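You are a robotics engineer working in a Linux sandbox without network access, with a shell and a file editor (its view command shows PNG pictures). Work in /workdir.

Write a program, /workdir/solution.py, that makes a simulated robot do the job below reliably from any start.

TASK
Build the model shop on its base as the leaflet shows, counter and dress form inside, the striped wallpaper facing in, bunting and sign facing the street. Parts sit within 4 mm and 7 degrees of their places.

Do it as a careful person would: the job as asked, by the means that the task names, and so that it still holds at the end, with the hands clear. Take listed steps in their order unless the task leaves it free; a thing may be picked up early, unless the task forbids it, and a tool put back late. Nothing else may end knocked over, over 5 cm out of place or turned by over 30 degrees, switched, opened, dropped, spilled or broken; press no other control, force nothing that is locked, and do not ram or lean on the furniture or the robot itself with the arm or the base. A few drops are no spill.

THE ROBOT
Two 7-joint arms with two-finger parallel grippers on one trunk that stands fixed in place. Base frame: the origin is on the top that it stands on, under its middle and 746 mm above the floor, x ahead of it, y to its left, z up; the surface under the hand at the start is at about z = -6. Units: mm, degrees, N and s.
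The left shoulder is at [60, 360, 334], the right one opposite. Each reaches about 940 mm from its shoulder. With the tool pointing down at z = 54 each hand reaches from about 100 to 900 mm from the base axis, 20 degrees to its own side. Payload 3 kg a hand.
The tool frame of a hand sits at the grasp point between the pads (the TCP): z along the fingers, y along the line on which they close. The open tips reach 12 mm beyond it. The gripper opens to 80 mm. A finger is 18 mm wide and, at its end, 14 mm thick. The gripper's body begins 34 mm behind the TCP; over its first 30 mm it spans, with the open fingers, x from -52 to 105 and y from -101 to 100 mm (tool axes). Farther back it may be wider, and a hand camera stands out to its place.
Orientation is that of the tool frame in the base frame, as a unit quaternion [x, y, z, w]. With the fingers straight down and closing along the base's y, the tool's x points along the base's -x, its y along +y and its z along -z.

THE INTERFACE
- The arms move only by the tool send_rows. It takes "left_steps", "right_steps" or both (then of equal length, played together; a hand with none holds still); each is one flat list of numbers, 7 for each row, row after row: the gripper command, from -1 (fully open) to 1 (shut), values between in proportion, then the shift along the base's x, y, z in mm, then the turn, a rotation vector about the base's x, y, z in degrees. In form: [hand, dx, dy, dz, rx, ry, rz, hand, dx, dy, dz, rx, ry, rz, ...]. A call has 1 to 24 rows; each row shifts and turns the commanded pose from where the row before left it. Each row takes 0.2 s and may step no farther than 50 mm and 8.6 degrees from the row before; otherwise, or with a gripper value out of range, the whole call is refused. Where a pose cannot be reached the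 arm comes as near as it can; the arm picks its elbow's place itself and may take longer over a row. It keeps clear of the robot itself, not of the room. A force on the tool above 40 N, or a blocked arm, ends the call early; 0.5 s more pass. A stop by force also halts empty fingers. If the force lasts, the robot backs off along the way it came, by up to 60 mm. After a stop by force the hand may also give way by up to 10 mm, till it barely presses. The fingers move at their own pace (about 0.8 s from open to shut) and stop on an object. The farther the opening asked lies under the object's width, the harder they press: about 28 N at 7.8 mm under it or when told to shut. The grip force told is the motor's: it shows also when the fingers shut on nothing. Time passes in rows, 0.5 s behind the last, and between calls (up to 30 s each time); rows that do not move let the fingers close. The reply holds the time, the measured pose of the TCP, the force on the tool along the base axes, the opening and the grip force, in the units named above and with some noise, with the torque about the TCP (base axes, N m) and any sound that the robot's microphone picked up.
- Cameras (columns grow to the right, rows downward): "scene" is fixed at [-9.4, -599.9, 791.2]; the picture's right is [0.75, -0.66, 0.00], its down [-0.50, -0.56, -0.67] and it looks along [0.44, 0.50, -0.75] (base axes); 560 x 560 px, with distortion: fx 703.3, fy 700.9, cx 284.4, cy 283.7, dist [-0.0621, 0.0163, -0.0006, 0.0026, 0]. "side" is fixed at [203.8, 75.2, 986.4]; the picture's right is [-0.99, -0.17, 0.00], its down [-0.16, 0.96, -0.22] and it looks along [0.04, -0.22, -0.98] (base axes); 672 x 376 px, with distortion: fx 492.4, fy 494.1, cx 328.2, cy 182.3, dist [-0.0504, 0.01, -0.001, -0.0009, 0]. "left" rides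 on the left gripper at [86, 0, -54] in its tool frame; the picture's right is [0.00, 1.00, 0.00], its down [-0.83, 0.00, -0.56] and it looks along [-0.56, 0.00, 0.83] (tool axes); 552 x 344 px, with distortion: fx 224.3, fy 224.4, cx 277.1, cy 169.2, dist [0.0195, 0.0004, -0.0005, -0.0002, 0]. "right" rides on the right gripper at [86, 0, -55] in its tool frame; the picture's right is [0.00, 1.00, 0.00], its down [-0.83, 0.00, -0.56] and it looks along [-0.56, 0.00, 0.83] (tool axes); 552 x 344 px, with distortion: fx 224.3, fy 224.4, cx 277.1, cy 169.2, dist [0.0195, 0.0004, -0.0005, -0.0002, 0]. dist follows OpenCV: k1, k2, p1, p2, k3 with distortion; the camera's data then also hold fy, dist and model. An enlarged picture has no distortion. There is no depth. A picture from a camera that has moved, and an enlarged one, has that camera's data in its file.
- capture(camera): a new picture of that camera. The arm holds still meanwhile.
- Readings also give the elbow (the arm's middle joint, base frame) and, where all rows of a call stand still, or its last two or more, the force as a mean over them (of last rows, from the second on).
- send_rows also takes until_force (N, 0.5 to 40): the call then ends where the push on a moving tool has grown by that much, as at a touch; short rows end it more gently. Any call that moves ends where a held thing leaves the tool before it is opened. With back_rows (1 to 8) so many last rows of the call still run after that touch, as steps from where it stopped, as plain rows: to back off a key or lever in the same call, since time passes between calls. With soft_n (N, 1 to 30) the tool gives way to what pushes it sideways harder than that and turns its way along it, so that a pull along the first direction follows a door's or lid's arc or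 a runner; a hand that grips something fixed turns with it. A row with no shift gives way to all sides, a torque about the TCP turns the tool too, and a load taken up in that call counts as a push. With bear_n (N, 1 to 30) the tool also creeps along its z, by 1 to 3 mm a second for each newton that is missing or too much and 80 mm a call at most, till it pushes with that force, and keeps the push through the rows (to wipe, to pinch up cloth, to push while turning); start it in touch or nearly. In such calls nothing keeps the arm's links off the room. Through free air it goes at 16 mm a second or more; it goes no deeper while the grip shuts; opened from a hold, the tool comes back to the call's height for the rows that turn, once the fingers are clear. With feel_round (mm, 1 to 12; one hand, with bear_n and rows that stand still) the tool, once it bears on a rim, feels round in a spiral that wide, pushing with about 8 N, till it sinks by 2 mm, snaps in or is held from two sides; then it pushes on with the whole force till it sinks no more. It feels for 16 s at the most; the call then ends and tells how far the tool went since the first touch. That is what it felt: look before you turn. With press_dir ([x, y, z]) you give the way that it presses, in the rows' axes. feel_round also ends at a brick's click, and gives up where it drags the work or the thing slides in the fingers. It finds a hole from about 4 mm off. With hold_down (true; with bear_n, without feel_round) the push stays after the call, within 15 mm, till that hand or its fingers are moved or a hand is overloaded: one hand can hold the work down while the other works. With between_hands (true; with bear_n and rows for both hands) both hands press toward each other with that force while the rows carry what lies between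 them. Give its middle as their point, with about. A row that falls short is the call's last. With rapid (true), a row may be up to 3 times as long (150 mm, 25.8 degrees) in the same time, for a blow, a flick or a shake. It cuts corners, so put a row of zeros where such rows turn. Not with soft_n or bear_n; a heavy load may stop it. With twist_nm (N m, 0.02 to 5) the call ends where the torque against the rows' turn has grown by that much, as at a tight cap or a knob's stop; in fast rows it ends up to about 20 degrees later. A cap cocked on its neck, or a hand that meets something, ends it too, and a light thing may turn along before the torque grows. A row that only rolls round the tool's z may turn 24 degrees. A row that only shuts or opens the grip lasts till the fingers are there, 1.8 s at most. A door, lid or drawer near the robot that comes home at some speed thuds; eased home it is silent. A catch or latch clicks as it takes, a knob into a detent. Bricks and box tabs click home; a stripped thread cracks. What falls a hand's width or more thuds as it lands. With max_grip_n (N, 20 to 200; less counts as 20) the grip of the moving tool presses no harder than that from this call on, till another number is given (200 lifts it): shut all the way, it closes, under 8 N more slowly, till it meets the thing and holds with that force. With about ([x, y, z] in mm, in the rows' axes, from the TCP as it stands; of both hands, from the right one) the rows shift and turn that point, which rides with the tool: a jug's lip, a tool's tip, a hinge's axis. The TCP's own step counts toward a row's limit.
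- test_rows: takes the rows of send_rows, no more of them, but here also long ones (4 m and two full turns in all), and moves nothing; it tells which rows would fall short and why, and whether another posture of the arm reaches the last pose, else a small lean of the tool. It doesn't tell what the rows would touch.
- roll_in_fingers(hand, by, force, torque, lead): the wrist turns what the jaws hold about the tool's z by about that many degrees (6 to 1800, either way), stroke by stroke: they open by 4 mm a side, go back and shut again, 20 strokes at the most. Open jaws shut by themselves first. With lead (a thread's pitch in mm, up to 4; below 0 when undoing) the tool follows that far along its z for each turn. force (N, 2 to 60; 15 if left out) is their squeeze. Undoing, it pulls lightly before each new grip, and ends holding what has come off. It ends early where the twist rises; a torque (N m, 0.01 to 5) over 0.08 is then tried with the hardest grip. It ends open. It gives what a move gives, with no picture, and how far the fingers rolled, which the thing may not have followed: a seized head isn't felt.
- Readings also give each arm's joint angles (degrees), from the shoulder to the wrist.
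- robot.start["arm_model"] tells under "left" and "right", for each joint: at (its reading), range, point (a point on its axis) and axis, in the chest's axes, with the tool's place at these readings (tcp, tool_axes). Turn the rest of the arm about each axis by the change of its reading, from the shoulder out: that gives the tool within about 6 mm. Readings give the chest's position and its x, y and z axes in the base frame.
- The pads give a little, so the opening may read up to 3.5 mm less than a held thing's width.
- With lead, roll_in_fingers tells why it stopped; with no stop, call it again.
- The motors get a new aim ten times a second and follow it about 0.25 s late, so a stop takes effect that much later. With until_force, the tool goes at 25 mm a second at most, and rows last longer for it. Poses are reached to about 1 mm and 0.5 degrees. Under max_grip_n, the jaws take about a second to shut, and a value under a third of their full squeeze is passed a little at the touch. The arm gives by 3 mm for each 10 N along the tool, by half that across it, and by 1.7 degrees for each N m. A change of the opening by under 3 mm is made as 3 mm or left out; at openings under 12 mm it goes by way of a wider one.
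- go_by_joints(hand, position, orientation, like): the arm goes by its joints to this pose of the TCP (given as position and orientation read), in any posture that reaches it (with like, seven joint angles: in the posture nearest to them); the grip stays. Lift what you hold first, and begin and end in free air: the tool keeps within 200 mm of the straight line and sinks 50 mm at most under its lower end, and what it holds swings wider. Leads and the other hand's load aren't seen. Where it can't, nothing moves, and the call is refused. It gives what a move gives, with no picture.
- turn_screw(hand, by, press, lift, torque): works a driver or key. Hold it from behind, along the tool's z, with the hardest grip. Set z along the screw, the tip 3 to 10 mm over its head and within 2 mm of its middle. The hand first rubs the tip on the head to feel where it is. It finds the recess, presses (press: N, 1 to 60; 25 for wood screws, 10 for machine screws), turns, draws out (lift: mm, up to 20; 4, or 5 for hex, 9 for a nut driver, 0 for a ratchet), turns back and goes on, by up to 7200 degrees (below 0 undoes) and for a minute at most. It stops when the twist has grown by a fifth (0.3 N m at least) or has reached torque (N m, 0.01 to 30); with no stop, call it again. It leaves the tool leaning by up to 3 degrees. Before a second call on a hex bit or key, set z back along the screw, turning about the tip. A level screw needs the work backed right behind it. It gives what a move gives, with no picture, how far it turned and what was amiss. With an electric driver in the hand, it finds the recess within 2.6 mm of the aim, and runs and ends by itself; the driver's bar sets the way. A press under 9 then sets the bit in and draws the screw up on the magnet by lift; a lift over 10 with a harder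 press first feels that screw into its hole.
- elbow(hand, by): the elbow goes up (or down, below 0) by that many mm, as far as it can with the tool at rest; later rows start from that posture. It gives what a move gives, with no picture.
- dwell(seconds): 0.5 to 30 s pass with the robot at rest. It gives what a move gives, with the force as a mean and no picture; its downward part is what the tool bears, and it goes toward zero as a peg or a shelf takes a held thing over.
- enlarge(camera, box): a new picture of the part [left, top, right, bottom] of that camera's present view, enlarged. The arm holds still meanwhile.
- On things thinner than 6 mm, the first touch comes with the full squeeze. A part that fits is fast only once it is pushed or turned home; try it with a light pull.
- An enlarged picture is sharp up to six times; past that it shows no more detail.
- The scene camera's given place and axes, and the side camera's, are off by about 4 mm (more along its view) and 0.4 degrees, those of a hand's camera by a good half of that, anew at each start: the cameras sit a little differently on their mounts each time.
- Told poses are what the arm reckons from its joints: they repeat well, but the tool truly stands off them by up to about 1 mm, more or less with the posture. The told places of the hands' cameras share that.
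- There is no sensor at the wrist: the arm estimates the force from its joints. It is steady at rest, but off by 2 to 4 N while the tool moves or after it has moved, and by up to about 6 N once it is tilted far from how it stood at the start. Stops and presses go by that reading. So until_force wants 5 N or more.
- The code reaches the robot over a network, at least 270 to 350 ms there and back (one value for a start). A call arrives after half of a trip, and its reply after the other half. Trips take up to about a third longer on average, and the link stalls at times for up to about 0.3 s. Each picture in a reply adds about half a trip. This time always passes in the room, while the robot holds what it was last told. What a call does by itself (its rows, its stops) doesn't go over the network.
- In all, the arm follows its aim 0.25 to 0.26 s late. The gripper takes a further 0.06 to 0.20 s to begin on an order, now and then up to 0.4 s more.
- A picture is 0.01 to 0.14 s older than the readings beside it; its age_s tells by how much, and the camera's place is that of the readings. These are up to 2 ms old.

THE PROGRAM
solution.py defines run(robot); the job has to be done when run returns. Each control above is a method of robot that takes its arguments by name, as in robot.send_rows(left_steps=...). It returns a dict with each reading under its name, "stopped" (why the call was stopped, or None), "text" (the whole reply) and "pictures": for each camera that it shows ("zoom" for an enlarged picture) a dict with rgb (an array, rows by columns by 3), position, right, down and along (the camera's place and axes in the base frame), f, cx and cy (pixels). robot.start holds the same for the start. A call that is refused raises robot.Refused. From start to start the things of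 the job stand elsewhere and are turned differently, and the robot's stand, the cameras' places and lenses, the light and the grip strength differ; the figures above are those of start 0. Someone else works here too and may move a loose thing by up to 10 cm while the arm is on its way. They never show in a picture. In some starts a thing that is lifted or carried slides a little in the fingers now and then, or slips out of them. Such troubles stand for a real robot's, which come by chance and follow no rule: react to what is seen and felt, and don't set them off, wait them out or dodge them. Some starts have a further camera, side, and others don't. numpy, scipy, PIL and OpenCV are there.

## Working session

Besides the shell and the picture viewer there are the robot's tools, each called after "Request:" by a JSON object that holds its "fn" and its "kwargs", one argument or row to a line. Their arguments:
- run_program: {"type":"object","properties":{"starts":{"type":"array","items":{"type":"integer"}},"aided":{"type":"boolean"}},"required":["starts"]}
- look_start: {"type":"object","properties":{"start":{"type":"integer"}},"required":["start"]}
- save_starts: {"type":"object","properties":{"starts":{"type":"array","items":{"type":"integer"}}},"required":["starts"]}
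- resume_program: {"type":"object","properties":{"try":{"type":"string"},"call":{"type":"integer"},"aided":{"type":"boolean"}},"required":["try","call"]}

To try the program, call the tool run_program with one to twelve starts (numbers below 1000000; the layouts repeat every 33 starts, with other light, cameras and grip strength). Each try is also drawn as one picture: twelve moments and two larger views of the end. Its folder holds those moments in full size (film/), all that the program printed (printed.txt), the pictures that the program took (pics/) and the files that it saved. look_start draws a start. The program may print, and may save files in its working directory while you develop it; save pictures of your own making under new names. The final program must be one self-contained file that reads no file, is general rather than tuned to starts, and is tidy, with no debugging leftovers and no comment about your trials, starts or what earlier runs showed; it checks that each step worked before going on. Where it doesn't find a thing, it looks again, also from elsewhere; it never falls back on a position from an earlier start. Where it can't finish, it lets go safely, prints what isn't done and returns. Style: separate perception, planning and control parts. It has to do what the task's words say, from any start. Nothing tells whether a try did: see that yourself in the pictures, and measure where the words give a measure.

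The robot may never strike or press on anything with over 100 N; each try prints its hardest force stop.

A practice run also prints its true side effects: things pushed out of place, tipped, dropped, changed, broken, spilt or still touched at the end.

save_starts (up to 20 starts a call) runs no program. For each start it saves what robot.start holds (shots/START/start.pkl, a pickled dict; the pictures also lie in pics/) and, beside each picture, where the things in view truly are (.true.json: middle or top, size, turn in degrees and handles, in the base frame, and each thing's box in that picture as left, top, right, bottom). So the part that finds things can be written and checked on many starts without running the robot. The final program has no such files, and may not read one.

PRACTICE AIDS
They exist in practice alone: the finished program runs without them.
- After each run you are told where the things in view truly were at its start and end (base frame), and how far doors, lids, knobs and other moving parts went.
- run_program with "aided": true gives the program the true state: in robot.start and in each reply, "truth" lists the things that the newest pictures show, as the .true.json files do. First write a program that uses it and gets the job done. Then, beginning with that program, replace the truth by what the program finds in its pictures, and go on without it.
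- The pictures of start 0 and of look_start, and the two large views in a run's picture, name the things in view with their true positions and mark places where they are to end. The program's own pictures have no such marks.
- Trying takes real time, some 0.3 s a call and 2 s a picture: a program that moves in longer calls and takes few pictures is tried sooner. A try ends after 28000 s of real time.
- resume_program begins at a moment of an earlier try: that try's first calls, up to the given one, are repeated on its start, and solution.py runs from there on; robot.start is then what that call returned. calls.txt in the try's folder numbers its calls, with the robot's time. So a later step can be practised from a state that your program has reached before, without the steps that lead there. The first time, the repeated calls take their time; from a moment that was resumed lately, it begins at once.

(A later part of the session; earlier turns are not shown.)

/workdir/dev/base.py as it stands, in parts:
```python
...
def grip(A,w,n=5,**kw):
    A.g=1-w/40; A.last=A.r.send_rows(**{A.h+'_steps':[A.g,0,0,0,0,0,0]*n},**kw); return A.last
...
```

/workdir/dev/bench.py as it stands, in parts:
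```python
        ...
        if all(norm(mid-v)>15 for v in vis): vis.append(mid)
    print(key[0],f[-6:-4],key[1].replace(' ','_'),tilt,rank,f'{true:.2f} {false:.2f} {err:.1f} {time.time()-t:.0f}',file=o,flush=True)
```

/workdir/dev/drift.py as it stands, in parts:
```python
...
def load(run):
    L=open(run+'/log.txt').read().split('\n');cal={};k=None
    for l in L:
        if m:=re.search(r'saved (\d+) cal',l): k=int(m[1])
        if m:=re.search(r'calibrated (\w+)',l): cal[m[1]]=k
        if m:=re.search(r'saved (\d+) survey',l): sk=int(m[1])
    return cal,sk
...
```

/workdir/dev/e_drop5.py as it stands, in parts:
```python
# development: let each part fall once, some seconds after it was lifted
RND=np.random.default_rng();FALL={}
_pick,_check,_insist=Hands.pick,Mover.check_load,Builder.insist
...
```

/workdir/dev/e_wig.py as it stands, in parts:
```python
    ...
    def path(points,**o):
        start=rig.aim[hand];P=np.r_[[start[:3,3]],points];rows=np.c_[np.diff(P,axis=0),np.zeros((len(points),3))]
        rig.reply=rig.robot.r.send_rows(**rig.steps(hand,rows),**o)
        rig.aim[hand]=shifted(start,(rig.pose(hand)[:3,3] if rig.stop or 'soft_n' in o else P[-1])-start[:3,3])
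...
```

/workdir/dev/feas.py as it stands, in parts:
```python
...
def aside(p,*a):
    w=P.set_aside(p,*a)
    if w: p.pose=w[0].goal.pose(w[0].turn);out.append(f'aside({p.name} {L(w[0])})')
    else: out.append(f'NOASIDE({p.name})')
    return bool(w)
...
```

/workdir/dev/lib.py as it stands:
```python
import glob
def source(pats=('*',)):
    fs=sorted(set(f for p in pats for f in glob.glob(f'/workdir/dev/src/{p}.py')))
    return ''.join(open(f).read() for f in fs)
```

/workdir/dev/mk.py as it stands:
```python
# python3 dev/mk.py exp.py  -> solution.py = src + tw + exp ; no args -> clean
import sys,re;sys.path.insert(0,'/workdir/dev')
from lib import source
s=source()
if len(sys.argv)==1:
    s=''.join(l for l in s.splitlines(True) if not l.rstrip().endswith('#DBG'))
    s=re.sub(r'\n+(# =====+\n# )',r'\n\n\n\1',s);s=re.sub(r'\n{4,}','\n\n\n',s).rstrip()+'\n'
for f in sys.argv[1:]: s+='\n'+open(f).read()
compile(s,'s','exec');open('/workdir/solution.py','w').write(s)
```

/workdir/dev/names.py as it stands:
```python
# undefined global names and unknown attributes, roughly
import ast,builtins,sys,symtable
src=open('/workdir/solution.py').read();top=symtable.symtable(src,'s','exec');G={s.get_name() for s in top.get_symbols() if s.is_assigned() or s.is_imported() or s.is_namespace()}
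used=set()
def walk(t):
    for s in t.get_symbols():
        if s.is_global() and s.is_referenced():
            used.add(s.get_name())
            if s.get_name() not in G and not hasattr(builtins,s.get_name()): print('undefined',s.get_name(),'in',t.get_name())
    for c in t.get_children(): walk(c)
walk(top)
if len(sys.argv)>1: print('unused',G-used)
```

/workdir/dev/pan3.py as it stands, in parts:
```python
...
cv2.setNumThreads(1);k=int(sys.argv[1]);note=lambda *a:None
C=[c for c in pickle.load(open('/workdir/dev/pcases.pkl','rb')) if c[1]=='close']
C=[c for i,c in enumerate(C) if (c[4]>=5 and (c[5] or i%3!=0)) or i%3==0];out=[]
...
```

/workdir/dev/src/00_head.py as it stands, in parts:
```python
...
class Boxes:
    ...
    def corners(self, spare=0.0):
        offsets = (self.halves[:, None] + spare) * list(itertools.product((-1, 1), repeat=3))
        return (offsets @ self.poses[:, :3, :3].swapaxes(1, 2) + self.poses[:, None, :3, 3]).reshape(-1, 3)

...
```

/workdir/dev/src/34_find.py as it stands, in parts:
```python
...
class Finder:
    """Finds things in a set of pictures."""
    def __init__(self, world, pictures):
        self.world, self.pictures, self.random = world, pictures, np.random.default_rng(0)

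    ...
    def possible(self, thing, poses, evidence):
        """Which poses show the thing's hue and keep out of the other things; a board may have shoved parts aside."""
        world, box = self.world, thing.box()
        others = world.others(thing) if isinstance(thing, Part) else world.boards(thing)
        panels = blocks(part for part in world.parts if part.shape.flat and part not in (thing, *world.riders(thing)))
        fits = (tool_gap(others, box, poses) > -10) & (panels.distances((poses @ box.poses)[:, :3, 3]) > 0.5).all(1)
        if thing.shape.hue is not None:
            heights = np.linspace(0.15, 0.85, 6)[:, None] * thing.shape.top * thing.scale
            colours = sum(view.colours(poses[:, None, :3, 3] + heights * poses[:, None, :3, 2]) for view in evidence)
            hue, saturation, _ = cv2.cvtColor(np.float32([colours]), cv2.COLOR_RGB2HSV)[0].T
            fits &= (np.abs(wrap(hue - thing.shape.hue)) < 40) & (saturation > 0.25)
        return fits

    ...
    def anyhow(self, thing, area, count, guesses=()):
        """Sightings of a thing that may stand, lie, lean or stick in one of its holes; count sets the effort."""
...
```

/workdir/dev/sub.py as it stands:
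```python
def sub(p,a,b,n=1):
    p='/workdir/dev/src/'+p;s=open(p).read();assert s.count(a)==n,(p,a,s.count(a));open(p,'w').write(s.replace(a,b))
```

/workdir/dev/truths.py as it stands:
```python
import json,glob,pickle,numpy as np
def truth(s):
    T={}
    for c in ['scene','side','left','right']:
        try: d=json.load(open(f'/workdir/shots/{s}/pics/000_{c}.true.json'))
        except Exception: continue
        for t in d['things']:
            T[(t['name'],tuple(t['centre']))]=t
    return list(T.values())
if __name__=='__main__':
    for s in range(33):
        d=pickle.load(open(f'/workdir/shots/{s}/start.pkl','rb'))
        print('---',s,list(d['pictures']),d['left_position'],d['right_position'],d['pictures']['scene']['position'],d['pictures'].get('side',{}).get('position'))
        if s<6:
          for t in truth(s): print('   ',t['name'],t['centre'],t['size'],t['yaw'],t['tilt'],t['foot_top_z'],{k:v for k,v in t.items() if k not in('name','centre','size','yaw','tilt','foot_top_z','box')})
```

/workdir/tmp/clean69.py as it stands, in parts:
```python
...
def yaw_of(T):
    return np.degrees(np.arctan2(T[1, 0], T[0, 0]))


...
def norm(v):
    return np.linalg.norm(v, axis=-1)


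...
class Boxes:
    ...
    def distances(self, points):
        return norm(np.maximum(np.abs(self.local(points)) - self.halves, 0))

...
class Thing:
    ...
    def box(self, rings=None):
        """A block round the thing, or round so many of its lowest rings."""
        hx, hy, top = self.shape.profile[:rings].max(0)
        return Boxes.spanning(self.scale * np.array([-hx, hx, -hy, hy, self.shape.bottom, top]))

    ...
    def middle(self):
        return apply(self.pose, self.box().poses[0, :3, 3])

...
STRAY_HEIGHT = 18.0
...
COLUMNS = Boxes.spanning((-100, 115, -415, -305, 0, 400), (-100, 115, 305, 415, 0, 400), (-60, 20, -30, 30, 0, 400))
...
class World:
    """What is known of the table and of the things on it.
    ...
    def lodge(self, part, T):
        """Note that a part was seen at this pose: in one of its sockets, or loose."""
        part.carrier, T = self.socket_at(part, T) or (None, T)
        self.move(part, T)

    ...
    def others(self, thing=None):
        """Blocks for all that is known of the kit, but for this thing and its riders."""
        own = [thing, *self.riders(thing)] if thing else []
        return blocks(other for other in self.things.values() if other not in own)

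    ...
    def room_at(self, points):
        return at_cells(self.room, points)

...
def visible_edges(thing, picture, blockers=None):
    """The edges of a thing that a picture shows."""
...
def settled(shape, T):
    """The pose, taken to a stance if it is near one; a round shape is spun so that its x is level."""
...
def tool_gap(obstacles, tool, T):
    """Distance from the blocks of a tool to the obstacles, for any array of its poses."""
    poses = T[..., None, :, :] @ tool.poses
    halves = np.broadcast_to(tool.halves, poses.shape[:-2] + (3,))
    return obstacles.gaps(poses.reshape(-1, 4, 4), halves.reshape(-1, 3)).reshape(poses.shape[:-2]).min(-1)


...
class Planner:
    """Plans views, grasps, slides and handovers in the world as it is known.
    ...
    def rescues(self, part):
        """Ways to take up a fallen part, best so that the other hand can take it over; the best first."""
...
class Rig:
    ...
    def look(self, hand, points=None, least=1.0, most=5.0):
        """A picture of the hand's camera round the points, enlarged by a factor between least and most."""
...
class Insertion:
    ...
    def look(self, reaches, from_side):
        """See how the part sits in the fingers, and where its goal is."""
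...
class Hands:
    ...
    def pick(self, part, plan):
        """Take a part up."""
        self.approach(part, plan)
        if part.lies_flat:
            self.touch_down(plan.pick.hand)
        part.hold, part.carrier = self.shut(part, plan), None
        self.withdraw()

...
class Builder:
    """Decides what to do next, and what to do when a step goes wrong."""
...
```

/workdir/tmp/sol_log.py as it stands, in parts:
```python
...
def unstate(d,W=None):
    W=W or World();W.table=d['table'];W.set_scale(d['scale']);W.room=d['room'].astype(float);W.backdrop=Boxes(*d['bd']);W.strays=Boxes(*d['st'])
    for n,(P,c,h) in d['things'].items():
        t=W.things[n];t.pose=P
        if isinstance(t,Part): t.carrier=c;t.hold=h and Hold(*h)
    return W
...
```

```bash
cd /workdir && cat /tmp/bash_jobs.1000/72415800300a/stdout /tmp/bash_jobs.1000/72415800300a/stderr | tail; cat > dev/pan4.py <<'E'
exec(open('/workdir/dev/env.py').read())
D=sum((pickle.load(open(f'/workdir/tmp/pan3_{k}.pkl','rb')) for k in (0,1)),[])
W=World()
def feats(name,r):
    sh=W.things[name].shape;V=[v for v in r['views'] if len(v[3])==len(v[0])>0]
    if not V: return np.zeros(4),np.zeros(4)
    P,A,M=(np.concatenate([v[i] for v in V]) for i in (0,1,3))
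    side=np.where(abs(A[:,0])>.7,np.where(P[:,2]>sh.top/2,0,1),np.where(P[:,0]>0,2,3))
    n=np.bincount(side,minlength=4);return np.bincount(side,M,4),n
if __name__=='__main__':
    rows=[]
    for f,name,tilt,ins,rec in D:
        if not rec: continue
        r=rec[0];s,n=feats(name,r);rows.append((r['err']<7,r['m'],f.split('/')[-2][:14]+f[-8:-4],name,tilt,ins,r['err'],r['share'],s/(n+4),n))
    print('TRUE',sum(r[0] for r in rows),'FALSE',sum(not r[0] for r in rows))
    for r in sorted((r for r in rows if r[0]),key=lambda r:r[1])[:22]+sorted((r for r in rows if not r[0]),key=lambda r:-r[1])[:36]:
        print(int(r[0]),f'{r[1]:.2f}',r[2],r[3],r[4],int(r[5]),f'err {r[6]:.0f} sh {r[7]:.2f}',r[8],r[9])
E
python3 dev/pan4.py
```

```text
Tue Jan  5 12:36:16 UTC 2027
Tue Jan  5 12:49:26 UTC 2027
TRUE 112 FALSE 139
1 0.50 039_start28ok27 window 0 0 err 4 sh 0.36 [0.  0.8 0.  0. ] [ 0 16  0  0]
1 0.67 034_start16ok29 right wall 0 0 err 1 sh 0.55 [0.83 0.46 0.38 0.63] [20  4  3 15]
1 0.70 042_start72ok35 right wall 0 1 err 1 sh 0.53 [0.85 0.   0.81 0.  ] [55  0 45  0]
1 0.71 065_start209ok12 left wall 0 1 err 0 sh 0.54 [0.91 0.5  0.81 0.56] [50  4 51  5]
1 0.72 c2310381 long wall 18 1 err 3 sh 0.54 [0.57 0.77 0.4  0.3 ] [82 89 58 54]
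1 0.77 065_start213ok12 window 0 1 err 1 sh 0.58 [0.75 0.   0.67 0.75] [75  0 35 39]
1 0.80 042_start72ok46 right wall 0 1 err 1 sh 0.65 [0.   0.69 0.39 0.72] [ 0 94 27 66]
1 0.84 034_start17ok65 sign 90 1 err 1 sh 0.61 [0.04 0.75 0.73 0.73] [48 92 72 63]
1 0.85 041_start85ok82 sign 90 1 err 1 sh 0.65 [0.89 0.3  0.86 0.8 ] [ 48 115  65  87]
1 0.85 041_start66ok31 window 8 1 err 0 sh 0.67 [0.72 0.56 0.75 0.63] [90 68 76 69]
1 0.87 034_start17ok71 sign 90 1 err 1 sh 0.63 [0.27 0.63 0.78 0.71] [ 48 103  71  65]
1 0.88 034_start17ok81 sign 90 1 err 2 sh 0.63 [0.3  0.65 0.71 0.74] [ 48 126  70  70]
1 0.88 034_start17ok79 sign 90 1 err 1 sh 0.63 [0.45 0.65 0.65 0.69] [ 48 126  70  70]
1 0.88 042_start69ok35 window 6 1 err 0 sh 0.68 [0.64 0.64 0.75 0.7 ] [90 59 77 59]
1 0.89 042_start72ok52 gate 5 1 err 0 sh 0.75 [0.89 0.62 0.59 0.81] [72 64 60 68]
1 0.89 034_start17ok83 sign 90 1 err 2 sh 0.65 [0.31 0.71 0.69 0.72] [ 48 126  70  70]
1 0.90 034_start17ok67 sign 90 1 err 1 sh 0.65 [0.44 0.73 0.66 0.65] [ 48 126  70  70]
1 0.90 034_start17ok69 sign 90 1 err 1 sh 0.65 [0.28 0.72 0.72 0.74] [ 48 109  71  68]
1 0.90 042_start69ok47 sign 0 1 err 1 sh 0.77 [0.92 0.   0.89 0.89] [48  0 33 33]
1 0.91 034_start17ok77 sign 90 1 err 2 sh 0.65 [0.33 0.71 0.7  0.71] [ 48 126  70  70]
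1 0.91 034_start17ok73 sign 90 1 err 2 sh 0.65 [0.31 0.73 0.7  0.71] [ 48 117  70  70]
1 0.91 034_start17ok63 sign 90 1 err 2 sh 0.66 [0.3  0.7  0.8  0.73] [ 48 115  65  69]
0 1.17 c2310973 long wall 18 0 err 309 sh 0.85 [0.9  0.94 0.76 0.15] [45 67 37  4]
0 1.12 c2311643 long wall 18 0 err 196 sh 0.86 [0.9  0.92 0.78 0.  ] [47 45 32  0]
0 0.89 039_start28ok09 window 0 1 err 121 sh 0.71 [0.4  0.93 0.45 0.53] [20 63 14 15]
0 0.89 034_start16ok33 right wall 0 0 err 103 sh 0.70 [0.02 0.9  0.59 0.74] [ 6 38 39 43]
0 0.88 034_start16ok60 sign 0 0 err 64 sh 0.73 [0.71 0.72 0.68 0.76] [13 13 18 13]
0 0.84 034_start16ok68 sign 0 0 err 74 sh 0.70 [0.84 0.92 0.34 0.56] [22 44 32  5]
0 0.84 c2311136 long wall 18 0 err 180 sh 0.62 [0.29 0.96 0.39 0.51] [ 60 111  55  55]
0 0.84 c2310590 long wall 18 0 err 191 sh 0.61 [0.7  0.6  0.32 0.84] [ 55 112  52  46]
0 0.83 035_start24ok13 long wall 92 0 err 160 sh 0.61 [0.45 0.91 0.4  0.63] [87 74 40 64]
0 0.82 c2310342 long wall 18 0 err 187 sh 0.66 [0.42 0.91 0.53 0.4 ] [ 65 109  56  17]
0 0.82 034_start17ok30 long wall 0 0 err 439 sh 0.71 [0.54 0.89 0.65 0.63] [62 96 16 61]
0 0.82 c2310676 long wall 18 1 err 8 sh 0.65 [0.6  0.84 0.51 0.61] [ 96 132  76  75]
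0 0.81 c2310239 long wall 18 0 err 195 sh 0.60 [0.5  0.93 0.29 0.41] [93 92 43 38]
0 0.80 042_start72ok19 left wall 1 0 err 162 sh 0.62 [0.66 0.75 0.41 0.63] [50 47 43 63]
0 0.80 035_start24ok09 long wall 92 0 err 167 sh 0.62 [0.   0.   0.86 0.  ] [ 0  0 25  0]
0 0.80 c2311129 long wall 18 0 err 166 sh 0.60 [0.47 0.88 0.6  0.22] [86 92 64 40]
0 0.79 c2310395 long wall 18 0 err 168 sh 0.59 [0.59 0.83 0.48 0.48] [114  55  53  53]
0 0.79 035_start24ok11 long wall 92 0 err 115 sh 0.62 [0.36 0.97 0.53 0.36] [ 76 111  58  56]
0 0.79 034_start17ok34 long wall 0 0 err 508 sh 0.57 [0.36 0.84 0.32 0.25] [ 62 118  60   7]
0 0.78 034_start16ok17 left wall 37 0 err 45 sh 0.62 [0.65 0.52 0.6  0.72] [30 50 74 57]
0 0.77 c2310387 long wall 18 0 err 169 sh 0.62 [0.14 0.74 0.13 0.5 ] [ 19 293  30  74]
0 0.77 c2311617 long wall 18 0 err 161 sh 0.57 [0.46 0.81 0.38 0.45] [70 93 56 37]
0 0.77 035_start24ok23 long wall 92 0 err 404 sh 0.57 [0.25 0.97 0.18 0.17] [ 73 139  13  61]
0 0.77 035_start24ok08 long wall 92 0 err 167 sh 0.61 [0.   0.69 0.78 0.  ] [ 0  9 14  0]
0 0.75 c2311123 long wall 18 0 err 154 sh 0.54 [0.51 0.75 0.43 0.27] [89 72 65 17]
0 0.75 041_start85ok41 gate 110 0 err 146 sh 0.57 [0.25 0.84 0.44 0.5 ] [ 24  90 108  45]
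0 0.74 035_start24ok20 long wall 92 0 err 414 sh 0.54 [0.26 0.91 0.24 0.35] [ 76 127  59  40]
0 0.74 041_start85ok52 gate 110 0 err 68 sh 0.59 [0.   0.79 0.31 0.47] [  0 104  50  45]
0 0.74 c2310609 long wall 18 0 err 169 sh 0.50 [0.15 0.78 0.34 0.5 ] [ 76 129  59  59]
0 0.73 041_start85ok48 gate 110 0 err 156 sh 0.55 [0.59 0.63 0.46 0.58] [ 24  93 110  36]
0 0.73 031_start18ok13 window 20 0 err 314 sh 0.55 [0.33 0.82 0.53 0.32] [ 80 115  77  50]
0 0.73 041_start85ok43 gate 110 0 err 208 sh 0.56 [0.44 0.83 0.32 0.63] [56 44 40 67]
0 0.73 c2310787 long wall 18 0 err 302 sh 0.53 [0.38 0.8  0.55 0.11] [93 89 62 24]
0 0.73 034_start17ok25 long wall 0 0 err 207 sh 0.56 [0.32 0.89 0.36 0.28] [ 93 131  60  35]
0 0.72 c2310689 long wall 18 0 err 178 sh 0.54 [0.24 0.97 0.3  0.31] [ 95 147  81  63]
0 0.72 c2311282 long wall 18 0 err 298 sh 0.54 [0.24 0.89 0.43 0.04] [ 75 165  48  54]
```

```bash
cd /workdir; sed -n 60,140p dev/src/00_head.py; grep -n "def tool_gap" -A14 dev/src/*.py | cut -d- -f3- | head -30; cat > dev/pan5.py <<'E'
exec(open('/workdir/dev/env.py').read())
D=sum((pickle.load(open(f'/workdir/tmp/pan3_{k}.pkl','rb')) for k in (0,1)),[]);rows=[]
for f,name,tilt,ins,rec in D:
    if not rec: continue
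    W=unstate(pickle.load(open(f,'rb'))['world']);th=W.things[name];r=rec[0];tw=replace(th,pose=r['T'])
    rows.append((r['err']<9,r['m'],f.split('/')[-2][:14]+f[-8:-4],name,tw.middle.round(),tw.middle[2]-W.table,float(tool_gap(W.others(th)+COLUMNS,th.box(),r['T'])),float(tool_gap(W.backdrop,th.box(),r['T'])),np.degrees(np.arccos(abs(r['T'][2,1]))),tw.corners()[:,2].min()-W.table,W.room_at(tw.middle)))
for r in [r for r in rows if r[0] and (r[6]>2 and r[5]>8 or r[7]<20)]+sorted((r for r in rows if not r[0]),key=lambda r:-r[1])[:45]:
    print(int(r[0]),f'{r[1]:.2f}',r[2],r[3],r[4].astype(int),'h %.0f kit %.0f leaf %.0f slope %.0f low %.0f room %.0f'%r[5:])
E
python3 dev/pan5.py
```

```text
def norm(v):
    return np.linalg.norm(v, axis=-1)


def unit(v):
    v = np.asarray(v, float)
    return v / np.maximum(norm(v), 1e-9)[..., None]


def dot(a, b):
    return np.einsum("...i,...i->...", a, b)


def first(items):
    return items[0]


def wrap(angle, period=360.0):
    return (angle + period / 2) % period - period / 2


@dataclass
class Boxes:
    """Blocks, given by the poses of their middles and their half sizes."""
    poses: np.ndarray
    halves: np.ndarray

    @staticmethod
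    def spanning(*spans):
        """Blocks from (x0, x1, y0, y1, z0, z1)."""
        ends = np.reshape(spans, (-1, 3, 2)).astype(float)
        poses = np.tile(np.eye(4), (len(ends), 1, 1))
        poses[:, :3, 3] = ends.mean(2)
        return Boxes(poses, np.ptp(ends, axis=2) / 2)

    def __add__(self, other):
        return Boxes(np.concatenate([self.poses, other.poses]), np.concatenate([self.halves, other.halves]))

    def __getitem__(self, chosen):
        return Boxes(self.poses[chosen], self.halves[chosen])

    def moved(self, T):
        return Boxes(T @ self.poses, self.halves)

    def corners(self, spare=0.0):
        offsets = (self.halves[:, None] + spare) * list(itertools.product((-1, 1), repeat=3))
        return (offsets @ self.poses[:, :3, :3].swapaxes(1, 2) + self.poses[:, None, :3, 3]).reshape(-1, 3)

    def local(self, points):
        """Points in the frame of each block: (..., block, 3)."""
        turns, middles = self.poses[:, :3, :3], self.poses[:, :3, 3]
        return np.tensordot(points, turns, (-1, 1)) - np.einsum("bi,bij->bj", middles, turns)

    def distances(self, points):
        return norm(np.maximum(np.abs(self.local(points)) - self.halves, 0))

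    def gaps(self, poses, halves):
        """Least distance from these blocks to each of the given ones; below 0 where they overlap."""
        bound = self.distances(poses[:, :3, 3]) - norm(halves)[:, None]
        theirs, mine = np.nonzero(bound < 40)
        back = self.poses[mine, :3, :3].transpose(0, 2, 1)
        turn = back @ poses[theirs, :3, :3]
        offset = dot(back, (poses[theirs, :3, 3] - self.poses[mine, :3, 3])[:, None])
        own, other = np.broadcast_to(np.eye(3), turn.shape), turn.transpose(0, 2, 1)
        crossed = np.cross(own[:, :, None], other[:, None] + 1e-6).reshape(-1, 9, 3)
        axes = unit(np.concatenate([own, other, crossed], 1))
        apart = (np.abs(dot(axes, offset[:, None])) - dot(np.abs(axes), self.halves[mine, None])
                 - dot(np.abs(axes @ turn), halves[theirs, None]))
        bound[theirs, mine] = np.maximum(bound[theirs, mine], apart.max(1))
        return bound.min(1, initial=1e3)

    def hide(self, eye, points, pad=0.0):
        """Which of the points these blocks, grown by pad, hide from the eye."""
        start, ends, halves = self.local(eye), self.local(points), self.halves + pad
        with np.errstate(divide="ignore", invalid="ignore"):
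            a, b = (-halves - start) / (ends - start), (halves - start) / (ends - start)
        enter, leave = np.minimum(a, b).max(-1), np.maximum(a, b).min(-1)
        return ((enter < leave) & (enter < 1) & (enter > 0)).any(-1)


dev/src/45_space.py:58:def tool_gap(obstacles, tool, T):
    """Distance from the blocks of a tool to the obstacles, for any array of its poses."""
    poses = T[..., None, :, :] @ tool.poses
    halves = np.broadcast_to(tool.halves, poses.shape[:-2] + (3,))
    return obstacles.gaps(poses.reshape(-1, 4, 4), halves.reshape(-1, 3)).reshape(poses.shape[:-2]).min(-1)


def seen_from(T, points):
    return (points - T[..., None, :3, 3]) @ T[..., :3, :3]


def keep_off_gap(tool, T):
    return (tool.distances(seen_from(T, KEEP_OFF[:, :3])).min(-1) - KEEP_OFF[:, 3]).min(-1)


1 0.95 040_start86ok06 sign [437 -45   7] h 16 kit 83 leaf 111 slope 89 low -0 room 160
1 0.94 041_start85ok70 sign [463 -47  13] h 16 kit 77 leaf 74 slope 90 low 0 room 105
1 1.05 042_start74ok22 window [113 -97   6] h 11 kit 5 leaf 305 slope 10 low 0 room 288
1 0.96 041_start85ok76 sign [463 -42  13] h 16 kit 80 leaf 72 slope 89 low 0 room 105
0 1.17 c2310973 long wall [621 305  -2] h 3 kit 97 leaf -44 slope 68 low -51 room 0
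0 1.12 c2311643 long wall [603 -64   6] h 11 kit 78 leaf -35 slope 63 low -38 room 0
0 0.89 039_start28ok09 window [ 237 -236  159] h 166 kit 10 leaf 293 slope 88 low 124 room 205
0 0.89 034_start16ok33 right wall [ 293 -291  120] h 125 kit 22 leaf 268 slope 89 low 103 room 267
0 0.88 034_start16ok60 sign [ 276 -358  108] h 113 kit 1 leaf 242 slope 89 low 79 room 200
0 0.84 034_start16ok68 sign [ 293 -281  135] h 140 kit 17 leaf 290 slope 87 low 123 room 277
0 0.84 c2311136 long wall [611 -30  42] h 47 kit 55 leaf 2 slope 81 low 5 room 0
0 0.84 c2310590 long wall [606 -56  81] h 86 kit 44 leaf 2 slope 88 low 4 room 0
0 0.83 035_start24ok13 long wall [ 574 -265   34] h 35 kit 35 leaf -6 slope 80 low -5 room 5
0 0.82 c2310342 long wall [594 -67  33] h 39 kit 47 leaf -9 slope 76 low -2 room 10
0 0.82 034_start17ok30 long wall [ 474 -745   29] h 33 kit 151 leaf -29 slope 79 low -7 room 0
0 0.81 c2310239 long wall [596 -77  33] h 39 kit 48 leaf -9 slope 78 low -3 room 10
0 0.80 042_start72ok19 left wall [ 577 -397   30] h 35 kit 50 leaf -12 slope 79 low -6 room 5
0 0.80 035_start24ok09 long wall [461  32  49] h 50 kit -6 leaf 67 slope 84 low 8 room 166
0 0.80 c2311129 long wall [595 -29  32] h 38 kit 73 leaf -4 slope 74 low -4 room 10
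0 0.79 c2310395 long wall [589 -44  40] h 46 kit 45 leaf -2 slope 70 low 5 room 15
0 0.79 035_start24ok11 long wall [ 574 -209   36] h 37 kit 63 leaf -4 slope 81 low -4 room 5
0 0.79 034_start17ok34 long wall [ 475 -815   32] h 35 kit 219 leaf -8 slope 88 low -3 room 0
0 0.78 034_start16ok17 left wall [ 311 -276   53] h 58 kit 1 leaf 247 slope 88 low 30 room 280
0 0.77 c2310387 long wall [602  -8   6] h 12 kit 53 leaf -38 slope 68 low -42 room 5
0 0.77 c2311617 long wall [586 -35  39] h 45 kit 67 leaf 4 slope 65 low 6 room 20
0 0.77 035_start24ok23 long wall [ 383 -512   38] h 39 kit 58 leaf -2 slope 89 low -1 room 0
0 0.77 035_start24ok08 long wall [461  29  58] h 59 kit -7 leaf 72 slope 86 low 8 room 166
0 0.75 c2311123 long wall [594  -3  32] h 38 kit 53 leaf -4 slope 71 low -3 room 10
0 0.75 041_start85ok41 gate [ 534 -331   28] h 31 kit 53 leaf 1 slope 88 low 0 room 0
0 0.74 035_start24ok20 long wall [581 278  45] h 46 kit 124 leaf -7 slope 86 low 4 room 0
0 0.74 041_start85ok52 gate [ 407 -350   31] h 34 kit -3 leaf 83 slope 12 low 24 room 130
0 0.74 c2310609 long wall [604 -20  43] h 48 kit 54 leaf 1 slope 89 low 6 room 0
0 0.73 041_start85ok48 gate [ 530 -364   18] h 22 kit 44 leaf -5 slope 77 low -9 room 5
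0 0.73 031_start18ok13 window [579 302  37] h 39 kit 145 leaf -9 slope 73 low 4 room 0
0 0.73 041_start85ok43 gate [ 533 -440   31] h 35 kit 42 leaf -1 slope 89 low -5 room 0
0 0.73 c2310787 long wall [612 307  30] h 36 kit 93 leaf -14 slope 73 low -5 room 10
0 0.73 034_start17ok25 long wall [ 549 -234   31] h 34 kit -4 leaf -8 slope 51 low 3 room 20
0 0.72 c2310689 long wall [608 -31  41] h 47 kit 52 leaf 1 slope 85 low 5 room 0
0 0.72 c2311282 long wall [631 290  39] h 44 kit 98 leaf -8 slope 75 low 2 room 0
0 0.72 c2310934 long wall [603 303  39] h 45 kit 84 leaf -4 slope 66 low 6 room 15
0 0.71 c2310840 long wall [473  93  49] h 54 kit -6 leaf 52 slope 81 low 9 room 131
0 0.70 c2310955 long wall [603 350  38] h 44 kit 120 leaf -6 slope 63 low 5 room 10
0 0.70 c2310682 long wall [607 -62  42] h 48 kit 40 leaf -4 slope 85 low 6 room 0
0 0.70 c2310669 long wall [608 -40  42] h 47 kit 48 leaf 0 slope 85 low 5 room 0
0 0.70 c2310781 long wall [598 313  39] h 45 kit 89 leaf -3 slope 57 low 9 room 20
0 0.69 035_start24ok10 long wall [ 588 -210   44] h 45 kit 40 leaf 1 slope 77 low 5 room 0
0 0.69 c2311524 long wall [622 326  43] h 49 kit 115 leaf -6 slope 89 low 7 room 0
0 0.69 c2311274 long wall [617 292  33] h 39 kit 87 leaf -11 slope 85 low -4 room 5
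0 0.69 c2310225 long wall [602 -31  32] h 37 kit 54 leaf -4 slope 85 low -5 room 5/workdir/dev/pan5.py:6: RuntimeWarning: invalid value encountered in arccos
  rows.append((r['err']<9,r['m'],f.split('/')[-2][:14]+f[-8:-4],name,tw.middle.round(),tw.middle[2]-W.table,float(tool_gap(W.others(th)+COLUMNS,th.box(),r['T'])),float(tool_gap(W.backdrop,th.box(),r['T'])),np.degrees(np.arccos(abs(r['T'][2,1]))),tw.corners()[:,2].min()-W.table,W.room_at(tw.middle)))
```

```bash
cd /workdir && cat dev/sub.py && python3 - <<'E'
import sys;sys.path.insert(0,'dev')
from sub import sub
sub('34_find.py','''        """Which poses show the thing's hue and keep out of the other things; a board may have shoved parts aside."""
''','''        """Which poses show the thing's hue and keep out of the other things; a board may have shoved parts aside.

        A panel stays up only where something props it.
        """
''')
sub('34_find.py','''        fits = (tool_gap(others, box, poses) > -10) & (panels.distances((poses @ box.poses)[:, :3, 3]) > 0.5).all(1)
''','''        gaps, middles = tool_gap(others, box, poses), (poses @ box.poses)[:, :3, 3]
        fits = (gaps > -10) & (panels.distances(middles) > 0.5).all(1)
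        if thing.shape.flat:
            heights, propped = middles[:, 2] - world.table, np.minimum(gaps, tool_gap(COLUMNS, box, poses)) < 5
            fits &= (propped | (heights < STRAY_HEIGHT + 5)) & (heights > np.abs(poses[:, 2, :3]) @ box.halves[0] - 8)
''')
sub('34_find.py','np.random.default_rng(0)','np.random.default_rng()')
E
cat > dev/pan6.py <<'E'
# python3 dev/pan6.py tag k kinds: finder on saved wide searches for panels
exec(open('/workdir/dev/env.py').read())
cv2.setNumThreads(1);tag,k,kinds=sys.argv[1],int(sys.argv[2]),sys.argv[3];note=lambda *a:None
kind=lambda t:'u' if t<5 else 'f' if abs(t-90)<3 else 'l'
C=[];keys=[]
for c in pickle.load(open('/workdir/dev/pcases.pkl','rb')):
    key=(c[0].split('/')[-2],c[2],tuple(np.round(c[3]/8)))
    if c[1]=='wide' and c[5] and kind(c[4]) in kinds and (key not in keys or 'c231' in c[0]): C+=[c]*(1+2*('c231' in c[0]));keys.append(key)
if len(sys.argv)>4: C=[c for c in C if any(a in c[0].split('/')[-2]+c[0][-6:-4] for a in sys.argv[4:])]
o=open(f'/workdir/tmp/pb_{tag}_{k}.txt','w')
for f,_,name,c,tilt,_ in C[k::2]:
    W,P,th,d=look(f);t=time.time();S=Finder(W,P).anyhow(th,d['area'],270000);vis=[];rank=9;true=0;false=0;err=99
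    for m,T in S:
        mid=replace(th,pose=T).middle;e=norm(mid-c)
        if e<12 and not true: true=m;rank=len(vis);err=e
        if e>=20: false=max(false,m)
        if all(norm(mid-v)>15 for v in vis): vis.append(mid)
    print(f.split('/')[-2],f[-6:-4],name.replace(' ','_'),tilt,rank,f'{true:.2f} {false:.2f} {err:.1f} {time.time()-t:.0f}',file=o,flush=True)
E
cat > dev/pb.sh <<'E'
cd /workdir;export OMP_NUM_THREADS=1 OPENBLAS_NUM_THREADS=1;t=$1;shift;(python3 dev/pan6.py $t 0 "$@" & python3 dev/pan6.py $t 1 "$@"; wait)
sort tmp/pb_${t}_?.txt | awk '{n++;t+=$9;m+=($6-$7>0.4?0.4:$6-$7);if($5>0||$8>3||$1=="c231")print}END{print n,"cases; time",t/n,"margin",m/n}'
E
bash dev/pb.sh a l
```

```text
def sub(p,a,b,n=1):
    p='/workdir/dev/src/'+p;s=open(p).read();assert s.count(a)==n,(p,a,s.count(a));open(p,'w').write(s.replace(a,b))
039_start29 05 gate 81 1 0.65 0.70 2.2 18
042_start72 51 gate 5 0 0.78 0.60 7.6 19
c231 50 long_wall 18 0 0.88 0.57 2.0 19
c231 50 long_wall 18 0 0.88 0.59 2.0 20
c231 50 long_wall 18 0 0.89 0.60 2.0 19
c231 96 long_wall 18 2 0.85 0.95 2.3 19
c231 96 long_wall 18 2 0.85 0.95 2.3 19
c231 96 long_wall 18 2 0.85 1.01 2.3 19
36 cases; time 18.5278 margin 0.252222
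```

```bash
cd /workdir && cat > tmp/q.py <<'E'
exec(open('/workdir/dev/env.py').read())
note=lambda *a:None
W,P,th,d=look('/workdir/tmp/c231/look0196.pkl');S=Finder(W,P).anyhow(th,d['area'],270000);seen=[]
for m,T in S:
    tw=replace(th,pose=T)
    if len(seen)<5 and all(norm(tw.middle-x)>8 for x in seen): seen.append(tw.middle);print(f'  {m:.2f}',tw.middle.round(),round(tw.tilt),round(yaw_of(T)),[len(visible_edges(tw,p)) for p in P])
T=next(T for m,T in S if norm(replace(th,pose=T).middle-(450,50,49))<5)
W.lodge(th,settled(th.shape,T));pl=Planner(W).rescues(th)
for p in pl[:4]: print(p.cost,p.pick.hand,p.grip[:3,3],p.width,p.spare,p.pick.lift)
E
python3 tmp/q.py; cat dev/e_drop5.py dev/b.sh
```

```text
  0.85 [450.  50.  48.] 17 -96 [124, 117, 138]
  0.68 [482.  97.  55.] 1 -78 [44, 114, 70]
  0.67 [450.  50.  58.] 14 -96 [114, 117, 138]
  0.50 [487. 124.  97.] 87 141 [100, 88, 60]
  0.49 [446.  50.  77.] 164 84 [129, 138, 113]
6.200124145616713 right [75.91  0.   82.47] 4.278239370990737 14.0 [-38.06   3.84 124.26]
6.207373006779847 left [76.88  0.   82.07] 4.278239370990737 14.0 [-38.06   3.84 124.26]
6.39574963178654 left [75.91  0.   82.47] 4.278239370990737 14.0 [-38.06   3.84 124.26]
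6.56376579466071 right [74.88  0.   82.61] 4.278239370990737 14.0 [-38.06   3.84 124.26]
# development: let each part fall once, some seconds after it was lifted
RND=np.random.default_rng();FALL={}
_pick,_check,_insist=Hands.pick,Mover.check_load,Builder.insist
_shut=Hands.shut
def shut(self,part,plan):
    h=_shut(self,part,plan)
    if part.name not in FALL and plan.goal and part.name in ONLY: FALL[part.name]=LOG['t']+RND.uniform(2.5,10)
    return h
def check_load(self,hand):
    part=self.world.held(hand)
    if part and LOG['t']>FALL.get(part.name,1e9):
        FALL[part.name]=1e9;note('LETGO');self.rig.set_opening(hand,part.hold.width+8);self.rig.set_opening(hand,0)
    return _check(self,hand)
def insist(self,step,*a):
    try: _insist(self,step,*a)
    except Trouble as e:
        if step not in(self.fit,self.advance) or a[0].hold or a[0].name in('roof',): raise
        note('GAVEUP',a[0].name);HOOK('stuck',self.eyes,[],a[0],None);SKIP.append(a[0].name)
_fit=Builder.fit
SKIP=[]
def fit(self,part):
    if part.name not in SKIP and part.support not in SKIP: _fit(self,part)
Hands.shut,Mover.check_load,Builder.insist,Builder.fit=shut,check_load,insist,fit
ONLY=list(RND.choice([p.name for p in kit_parts()],5,replace=False))
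cd /workdir;python3 dev/mk.py dev/tw.py $*; python3 dev/names.py
```

```bash
cd /workdir && sed -e "s/RND.uniform(2.5,10)/2/" -e "s/^ONLY=.*/ONLY=['long wall','left wall','right wall','window','gate']/" -e "s/if part.name not in FALL and plan.goal/if norm(part.middle[:2]-(480,95))>3 and part.name not in FALL and plan.goal/" -e "s/^SKIP=\[\]/SKIP=['roof','chimney','sign','lamp','left pot','middle pot'];ATTEMPTS=6/" dev/e_drop5.py > dev/e_rack.py && cat >> dev/e_rack.py <<'E'
Builder.check=lambda self,parts:None
E
bash dev/b.sh dev/e_rack.py; cat dev/lg.py
```

```text
# compact log: one line per carry; only odd ones unless 'all'
import sys,re,glob
def ints(s): return ','.join(f'{float(x):.0f}' for x in s.split())
for f in sorted(glob.glob('/workdir/runs/'+sys.argv[1]+'/log.txt')):
    print('#',f.split('/')[-2]);line='';odd=False
    def flush():
        global line,odd
        if line and (odd or len(sys.argv)>2): print(line[:460])
        line='';odd=False
    for l in open(f):
        w=l.split()
        if len(w)<2: continue
        k=w[1];m=re.search(r'\[([^\]]*)\] tilt (\d+)',l);miss=f' ({ints(m[1])} t{m[2]})' if m and '!!!' in l else ''
        if k=='====': flush();line=w[0]+' '+re.sub(r'(\d+\.\d)\d+',r'\1',' '.join(w[2:])).replace(' to base','').replace(' lean ',' L').replace('.0 ',' ')+':';odd='rescue' in l or 'handover' in l
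        elif k=='pushed': line+=f' p{float(w[4]):.0f}';odd|=line.count(' p')>3
        elif k=='confirm':
            if 0<=float(w[-1])<.55: line+=f' c:{w[2][:4]}{float(w[-1]):.2f}';odd=True
        elif k=='fit':
            s=float(w[3].split('/')[0])
            if s<.45 or miss: line+=f' [{w[2][:7]} {w[3]}{miss}]';odd=True
        elif k=='sighted':
            a,b=map(float,re.findall(r' (\d\.\d+|0)(?= )',l[7:])[:2])
            if a<.8 or miss: line+=f' S:{w[2][:4]} {a:.2f}/{b:.2f}{miss}';odd=True
        elif k=='examined':
            a,b=map(float,re.findall(r' (\d+\.\d+)',l[7:])[:2]);line+=f' E:{w[2][:4]} {a:.2f} t{b:.0f}{miss}';odd|=a<.8 or bool(miss)
        elif k=='saved':
            if w[3] in('wide','all','close'): line+=f' {w[3][0]}{w[2]}'
        elif k=='inspected':
            if float(w[2])<.5: line+=f' i{float(w[2]):.2f}';odd|=float(w[2])<.42
        elif k=='aligned':
            if float(w[-1])<.6: line+=f' a{float(w[-1]):.2f}'
        elif k=='face': line+=f' f{float(w[-2])*float(w[-1]):+.2f}'
        elif k=='lift': line+=' ^'+w[0]
        elif k=='SAG': line+=' S'
        elif k in('calibrated','suspected'):
            if miss: line+=' CAL'+miss;odd=True
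        elif k in('EXP','shut','END','GO','shares','centre'): pass
        elif k=='REPLY':
            if 'left the tool' in l: line+=' DROP'+w[0];odd=True
            elif 'ound' in l or 'block' in l or 'above 40' in l or 'go_by' in l: line+=' {'+w[0]+re.sub(r'stopped in row \d+ \(\w+ hand\)','',' '.join(w[2:]))[:110]+'}';odd=True
        elif k=='REFUSED': line+=' REF'
        elif k=='TROUBLE': line+=' <'+' '.join(w[2:]).replace('the ','').replace('is not where it was','LOST')[:60]+'>';odd=True
        else: line+=' <'+re.sub(r'(\d+\.\d\d)\d+',r'\1',' '.join(w[1:]))[:90]+'>';odd=True
    flush()
```

Request:
{"fn": "run_program", "kwargs": {
  "starts": [231,200,203,207],
  "aided": true
}}

```text
start 231: the program ran to its end; ended at 1177 s after 651 calls; force stops 0; side effects: none; picture: runs/070_start231/film.png
truly, at the start (base frame, mm): shop base middle [209.0, -181.0, 2.0], turned 176.0 degrees; shop counter middle [185.0, 16.0, 11.0], turned -26.0 degrees; dress form stand middle [351.0, -349.0, 17.0], turned -163.0 degrees; dress form middle [481.0, -227.0, 12.0], turned 15.0 degrees; long shop wall middle [480.0, 95.0, 42.0], turned -78.0 degrees; short shop wall middle [329.0, 113.0, 42.0], turned -78.0 degrees; short shop wall middle [395.0, 28.0, 42.0], turned -78.0 degrees; gate panel middle [377.0, 117.0, 42.0], turned -78.0 degrees; window panel middle [432.0, 85.0, 42.0], turned -78.0 degrees; shop roof middle [458.0, -117.0, 4.0], turned 14.0 degrees; shop sign middle [283.0, 93.0, 17.0], turned -78.0 degrees; chimney middle [400.0, -410.0, 12.0], turned 180.0 degrees; rose pot middle [320.0, -71.0, 10.0], turned -118.0 degrees; rose pot middle [369.0, -298.0, 10.0], turned -177.0 degrees; street lamp middle [301.0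, 9.0, 45.0], turned -78.0 degrees; book page middle [389.0, -531.0, 7.0], turned -93.0 degrees
truly, at the end (base frame, mm): shop base middle [207.0, -181.0, 2.0], turned 175.0 degrees; shop counter middle [237.0, -212.0, 16.0], turned -5.0 degrees; dress form stand middle [175.0, -200.0, 23.0], turned 169.0 degrees; dress form middle [175.0, -201.0, 49.0], turned 1.0 degrees; long shop wall middle [203.0, -231.0, 42.0], turned 176.0 degrees; short shop wall middle [283.0, -211.0, 42.0], turned 85.0 degrees; short shop wall middle [127.0, -199.0, 42.0], turned -95.0 degrees; gate panel middle [259.0, -182.0, 42.0], turned 176.0 degrees; window panel middle [177.0, -176.0, 42.0], turned 176.0 degrees; shop roof middle [458.0, -117.0, 4.0], turned 14.0 degrees; shop sign middle [284.0, 93.0, 17.0], turned -78.0 degrees; chimney middle [400.0, -410.0, 12.0], turned 180.0 degrees; rose pot middle [320.0, -71.0, 10.0], turned -118.0 degrees; rose pot middle [369.0, -298.0, 10.0], turned -177.0 degrees; street lamp middle [301.0, 9.0, 45.0], turned -78.0 degrees; spacer strip middle [182.0, -711.0, 6.0], turned -3.0 degrees
BAD [('roof', [-244.5, -109.2, -84.7], 0, 161), ('chimney', [-271.1, 177.1, -94.1], 0, 5)] 6

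start 200: the program ran to its end; ended at 2560 s after 1351 calls; force stops 0; side effects: none; picture: runs/070_start200/film.png
truly, at the start (base frame, mm): shop base middle [239.0, -171.0, -3.0], turned -89.0 degrees; shop counter middle [273.0, -352.0, 6.0], turned 84.0 degrees; dress form stand middle [115.0, 77.0, 12.0], turned 34.0 degrees; dress form middle [326.0, -179.0, 7.0], turned -95.0 degrees; long shop wall middle [402.0, 67.0, 35.0], turned -106.0 degrees; short shop wall middle [283.0, 147.0, 35.0], turned -106.0 degrees; short shop wall middle [302.0, 48.0, 35.0], turned -106.0 degrees; gate panel middle [325.0, 130.0, 35.0], turned -106.0 degrees; window panel middle [358.0, 79.0, 35.0], turned -106.0 degrees; shop roof middle [416.0, -298.0, -1.0], turned 125.0 degrees; shop sign middle [236.0, 150.0, 12.0], turned -106.0 degrees; chimney middle [92.0, -182.0, 7.0], turned 1.0 degrees; rose pot middle [466.0, -155.0, 6.0], turned -166.0 degrees; rose pot middle [193.0, -374.0, 6.0], turned 46.0 degrees; street lamp middle [214.0, 72.0, 38.0], turned -106.0 degrees; shop leaflet middle [618.0, -216.0, 122.0], turned -91.0 degrees
truly, at the end (base frame, mm): shop base middle [264.0, -96.0, -3.0], turned -176.0 degrees; shop counter middle [296.0, -120.0, 11.0], turned 3.0 degrees; dress form stand middle [237.0, -118.0, 17.0], turned -105.0 degrees; dress form middle [237.0, -118.0, 42.0], turned -172.0 degrees; long shop wall middle [267.0, -143.0, 35.0], turned -176.0 degrees; short shop wall middle [339.0, -113.0, 35.0], turned 93.0 degrees; short shop wall middle [192.0, -123.0, 35.0], turned -86.0 degrees; gate panel middle [313.0, -90.0, 35.0], turned -176.0 degrees; window panel middle [236.0, -95.0, 35.0], turned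 -176.0 degrees; shop roof middle [416.0, -298.0, -1.0], turned 125.0 degrees; shop sign middle [236.0, 150.0, 12.0], turned -106.0 degrees; chimney middle [92.0, -182.0, 7.0], turned 1.0 degrees; rose pot middle [466.0, -155.0, 6.0], turned -166.0 degrees; street lamp middle [214.0, 72.0, 38.0], turned -106.0 degrees; book back board middle [285.0, -740.0, 14.0], turned -90.0 degrees; spacer strip middle [140.0, -740.0, 1.0], turned 0.0 degrees
BAD [('roof', [-137.5, 189.9, -79.9], 0, 59), ('chimney', [122.0, 41.5, -88.3], 0, 3)] 6

start 203: the program ran to its end; ended at 1198 s after 673 calls; force stops 0; side effects: none; picture: runs/070_start203/film.png
truly, at the start (base frame, mm): shop base middle [162.0, -187.0, 1.0], turned -33.0 degrees; shop counter middle [283.0, -472.0, 10.0], turned 9.0 degrees; dress form stand middle [365.0, -284.0, 15.0], turned 15.0 degrees; dress form middle [267.0, -363.0, 10.0], turned -152.0 degrees; long shop wall middle [323.0, 19.0, 37.0], turned -124.0 degrees; short shop wall middle [241.0, 126.0, 37.0], turned -124.0 degrees; short shop wall middle [228.0, 31.0, 37.0], turned -124.0 degrees; gate panel middle [273.0, 98.0, 37.0], turned -124.0 degrees; window panel middle [288.0, 43.0, 37.0], turned -124.0 degrees; shop roof middle [364.0, -155.0, 3.0], turned -97.0 degrees; shop sign middle [200.0, 143.0, 15.0], turned -124.0 degrees; chimney middle [311.0, -393.0, 10.0], turned -81.0 degrees; rose pot middle [451.0, -198.0, 9.0], turned 103.0 degrees; rose pot middle [430.0, -56.0, 9.0], turned 30.0 degrees; street lamp middle [157.0, 79.0, 40.0], turned -124.0 degrees; shop leaflet middle [579.0, -205.0, 123.0], turned -91.0 degrees
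truly, at the end (base frame, mm): shop base middle [237.0, -163.0, 1.0], turned 70.0 degrees; shop counter middle [204.0, -181.0, 14.0], turned 70.0 degrees; dress form stand middle [228.0, -132.0, 20.0], turned -42.0 degrees; dress form middle [228.0, -132.0, 43.0], turned 137.0 degrees; long shop wall middle [195.0, -147.0, 37.0], turned 70.0 degrees; short shop wall middle [193.0, -221.0, 37.0], turned -20.0 degrees; short shop wall middle [242.0, -91.0, 37.0], turned 160.0 degrees; gate panel middle [224.0, -207.0, 37.0], turned 70.0 degrees; window panel middle [249.0, -139.0, 37.0], turned 70.0 degrees; shop roof middle [364.0, -155.0, 3.0], turned -97.0 degrees; shop sign middle [200.0, 143.0, 15.0], turned -124.0 degrees; chimney middle [311.0, -393.0, 10.0], turned -81.0 degrees; rose pot middle [451.0, -198.0, 9.0], turned 103.0 degrees; rose pot middle [430.0, -56.0, 9.0], turned 30.0 degrees; street lamp middle [157.0, 80.0, 40.0], turned -124.0 degrees; book back board middle [294.0, -757.0, 18.0], turned -90.0 degrees
BAD [('roof', [51.0, -137.5, -75.1], 0, 167), ('chimney', [-243.2, -178.7, -83.6], 0, 29)] 6

start 207: the program ran to its end; ended at 1214 s after 686 calls; force stops 0; side effects: none; picture: runs/070_start207/film.png
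truly, at the start (base frame, mm): shop base middle [363.0, -320.0, -2.0], turned -86.0 degrees; shop counter middle [102.0, -485.0, 7.0], turned 139.0 degrees; dress form stand middle [500.0, -157.0, 14.0], turned -52.0 degrees; dress form middle [265.0, -393.0, 8.0], turned 17.0 degrees; long shop wall middle [515.0, -30.0, 38.0], turned -89.0 degrees; short shop wall middle [371.0, 14.0, 38.0], turned -89.0 degrees; short shop wall middle [421.0, -80.0, 38.0], turned -89.0 degrees; gate panel middle [419.0, 10.0, 38.0], turned -89.0 degrees; window panel middle [467.0, -31.0, 38.0], turned -89.0 degrees; shop roof middle [532.0, -419.0, 0.0], turned 63.0 degrees; shop sign middle [324.0, 3.0, 14.0], turned -89.0 degrees; chimney middle [403.0, -538.0, 8.0], turned 107.0 degrees; rose pot middle [334.0, -461.0, 7.0], turned -175.0 degrees; rose pot middle [182.0, -230.0, 7.0], turned -116.0 degrees; street lamp middle [326.0, -82.0, 41.0], turned -89.0 degrees; book cover middle [391.0, -670.0, 5.0], turned -85.0 degrees
truly, at the end (base frame, mm): shop base middle [389.0, -297.0, -2.0], turned -143.0 degrees; shop counter middle [430.0, -299.0, 13.0], turned -143.0 degrees; dress form stand middle [378.0, -331.0, 19.0], turned 66.0 degrees; dress form middle [378.0, -332.0, 44.0], turned 58.0 degrees; long shop wall middle [419.0, -336.0, 38.0], turned -143.0 degrees; short shop wall middle [464.0, -268.0, 38.0], turned 127.0 degrees; short shop wall middle [341.0, -362.0, 38.0], turned -53.0 degrees; gate panel middle [427.0, -264.0, 38.0], turned -143.0 degrees; window panel middle [363.0, -312.0, 38.0], turned -143.0 degrees; shop roof middle [532.0, -419.0, 0.0], turned 63.0 degrees; shop sign middle [324.0, 3.0, 14.0], turned -89.0 degrees; chimney middle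 [403.0, -538.0, 8.0], turned 107.0 degrees; rose pot middle [334.0, -461.0, 7.0], turned -175.0 degrees; rose pot middle [182.0, -230.0, 7.0], turned -116.0 degrees; street lamp middle [326.0, -81.0, 41.0], turned -89.0 degrees; book page middle [297.0, -679.0, 4.0], turned -85.0 degrees
BAD [('roof', [-40.8, 160.3, -83.3], 0, 154), ('chimney', [75.9, 167.2, -92.5], 0, 20)] 6
```

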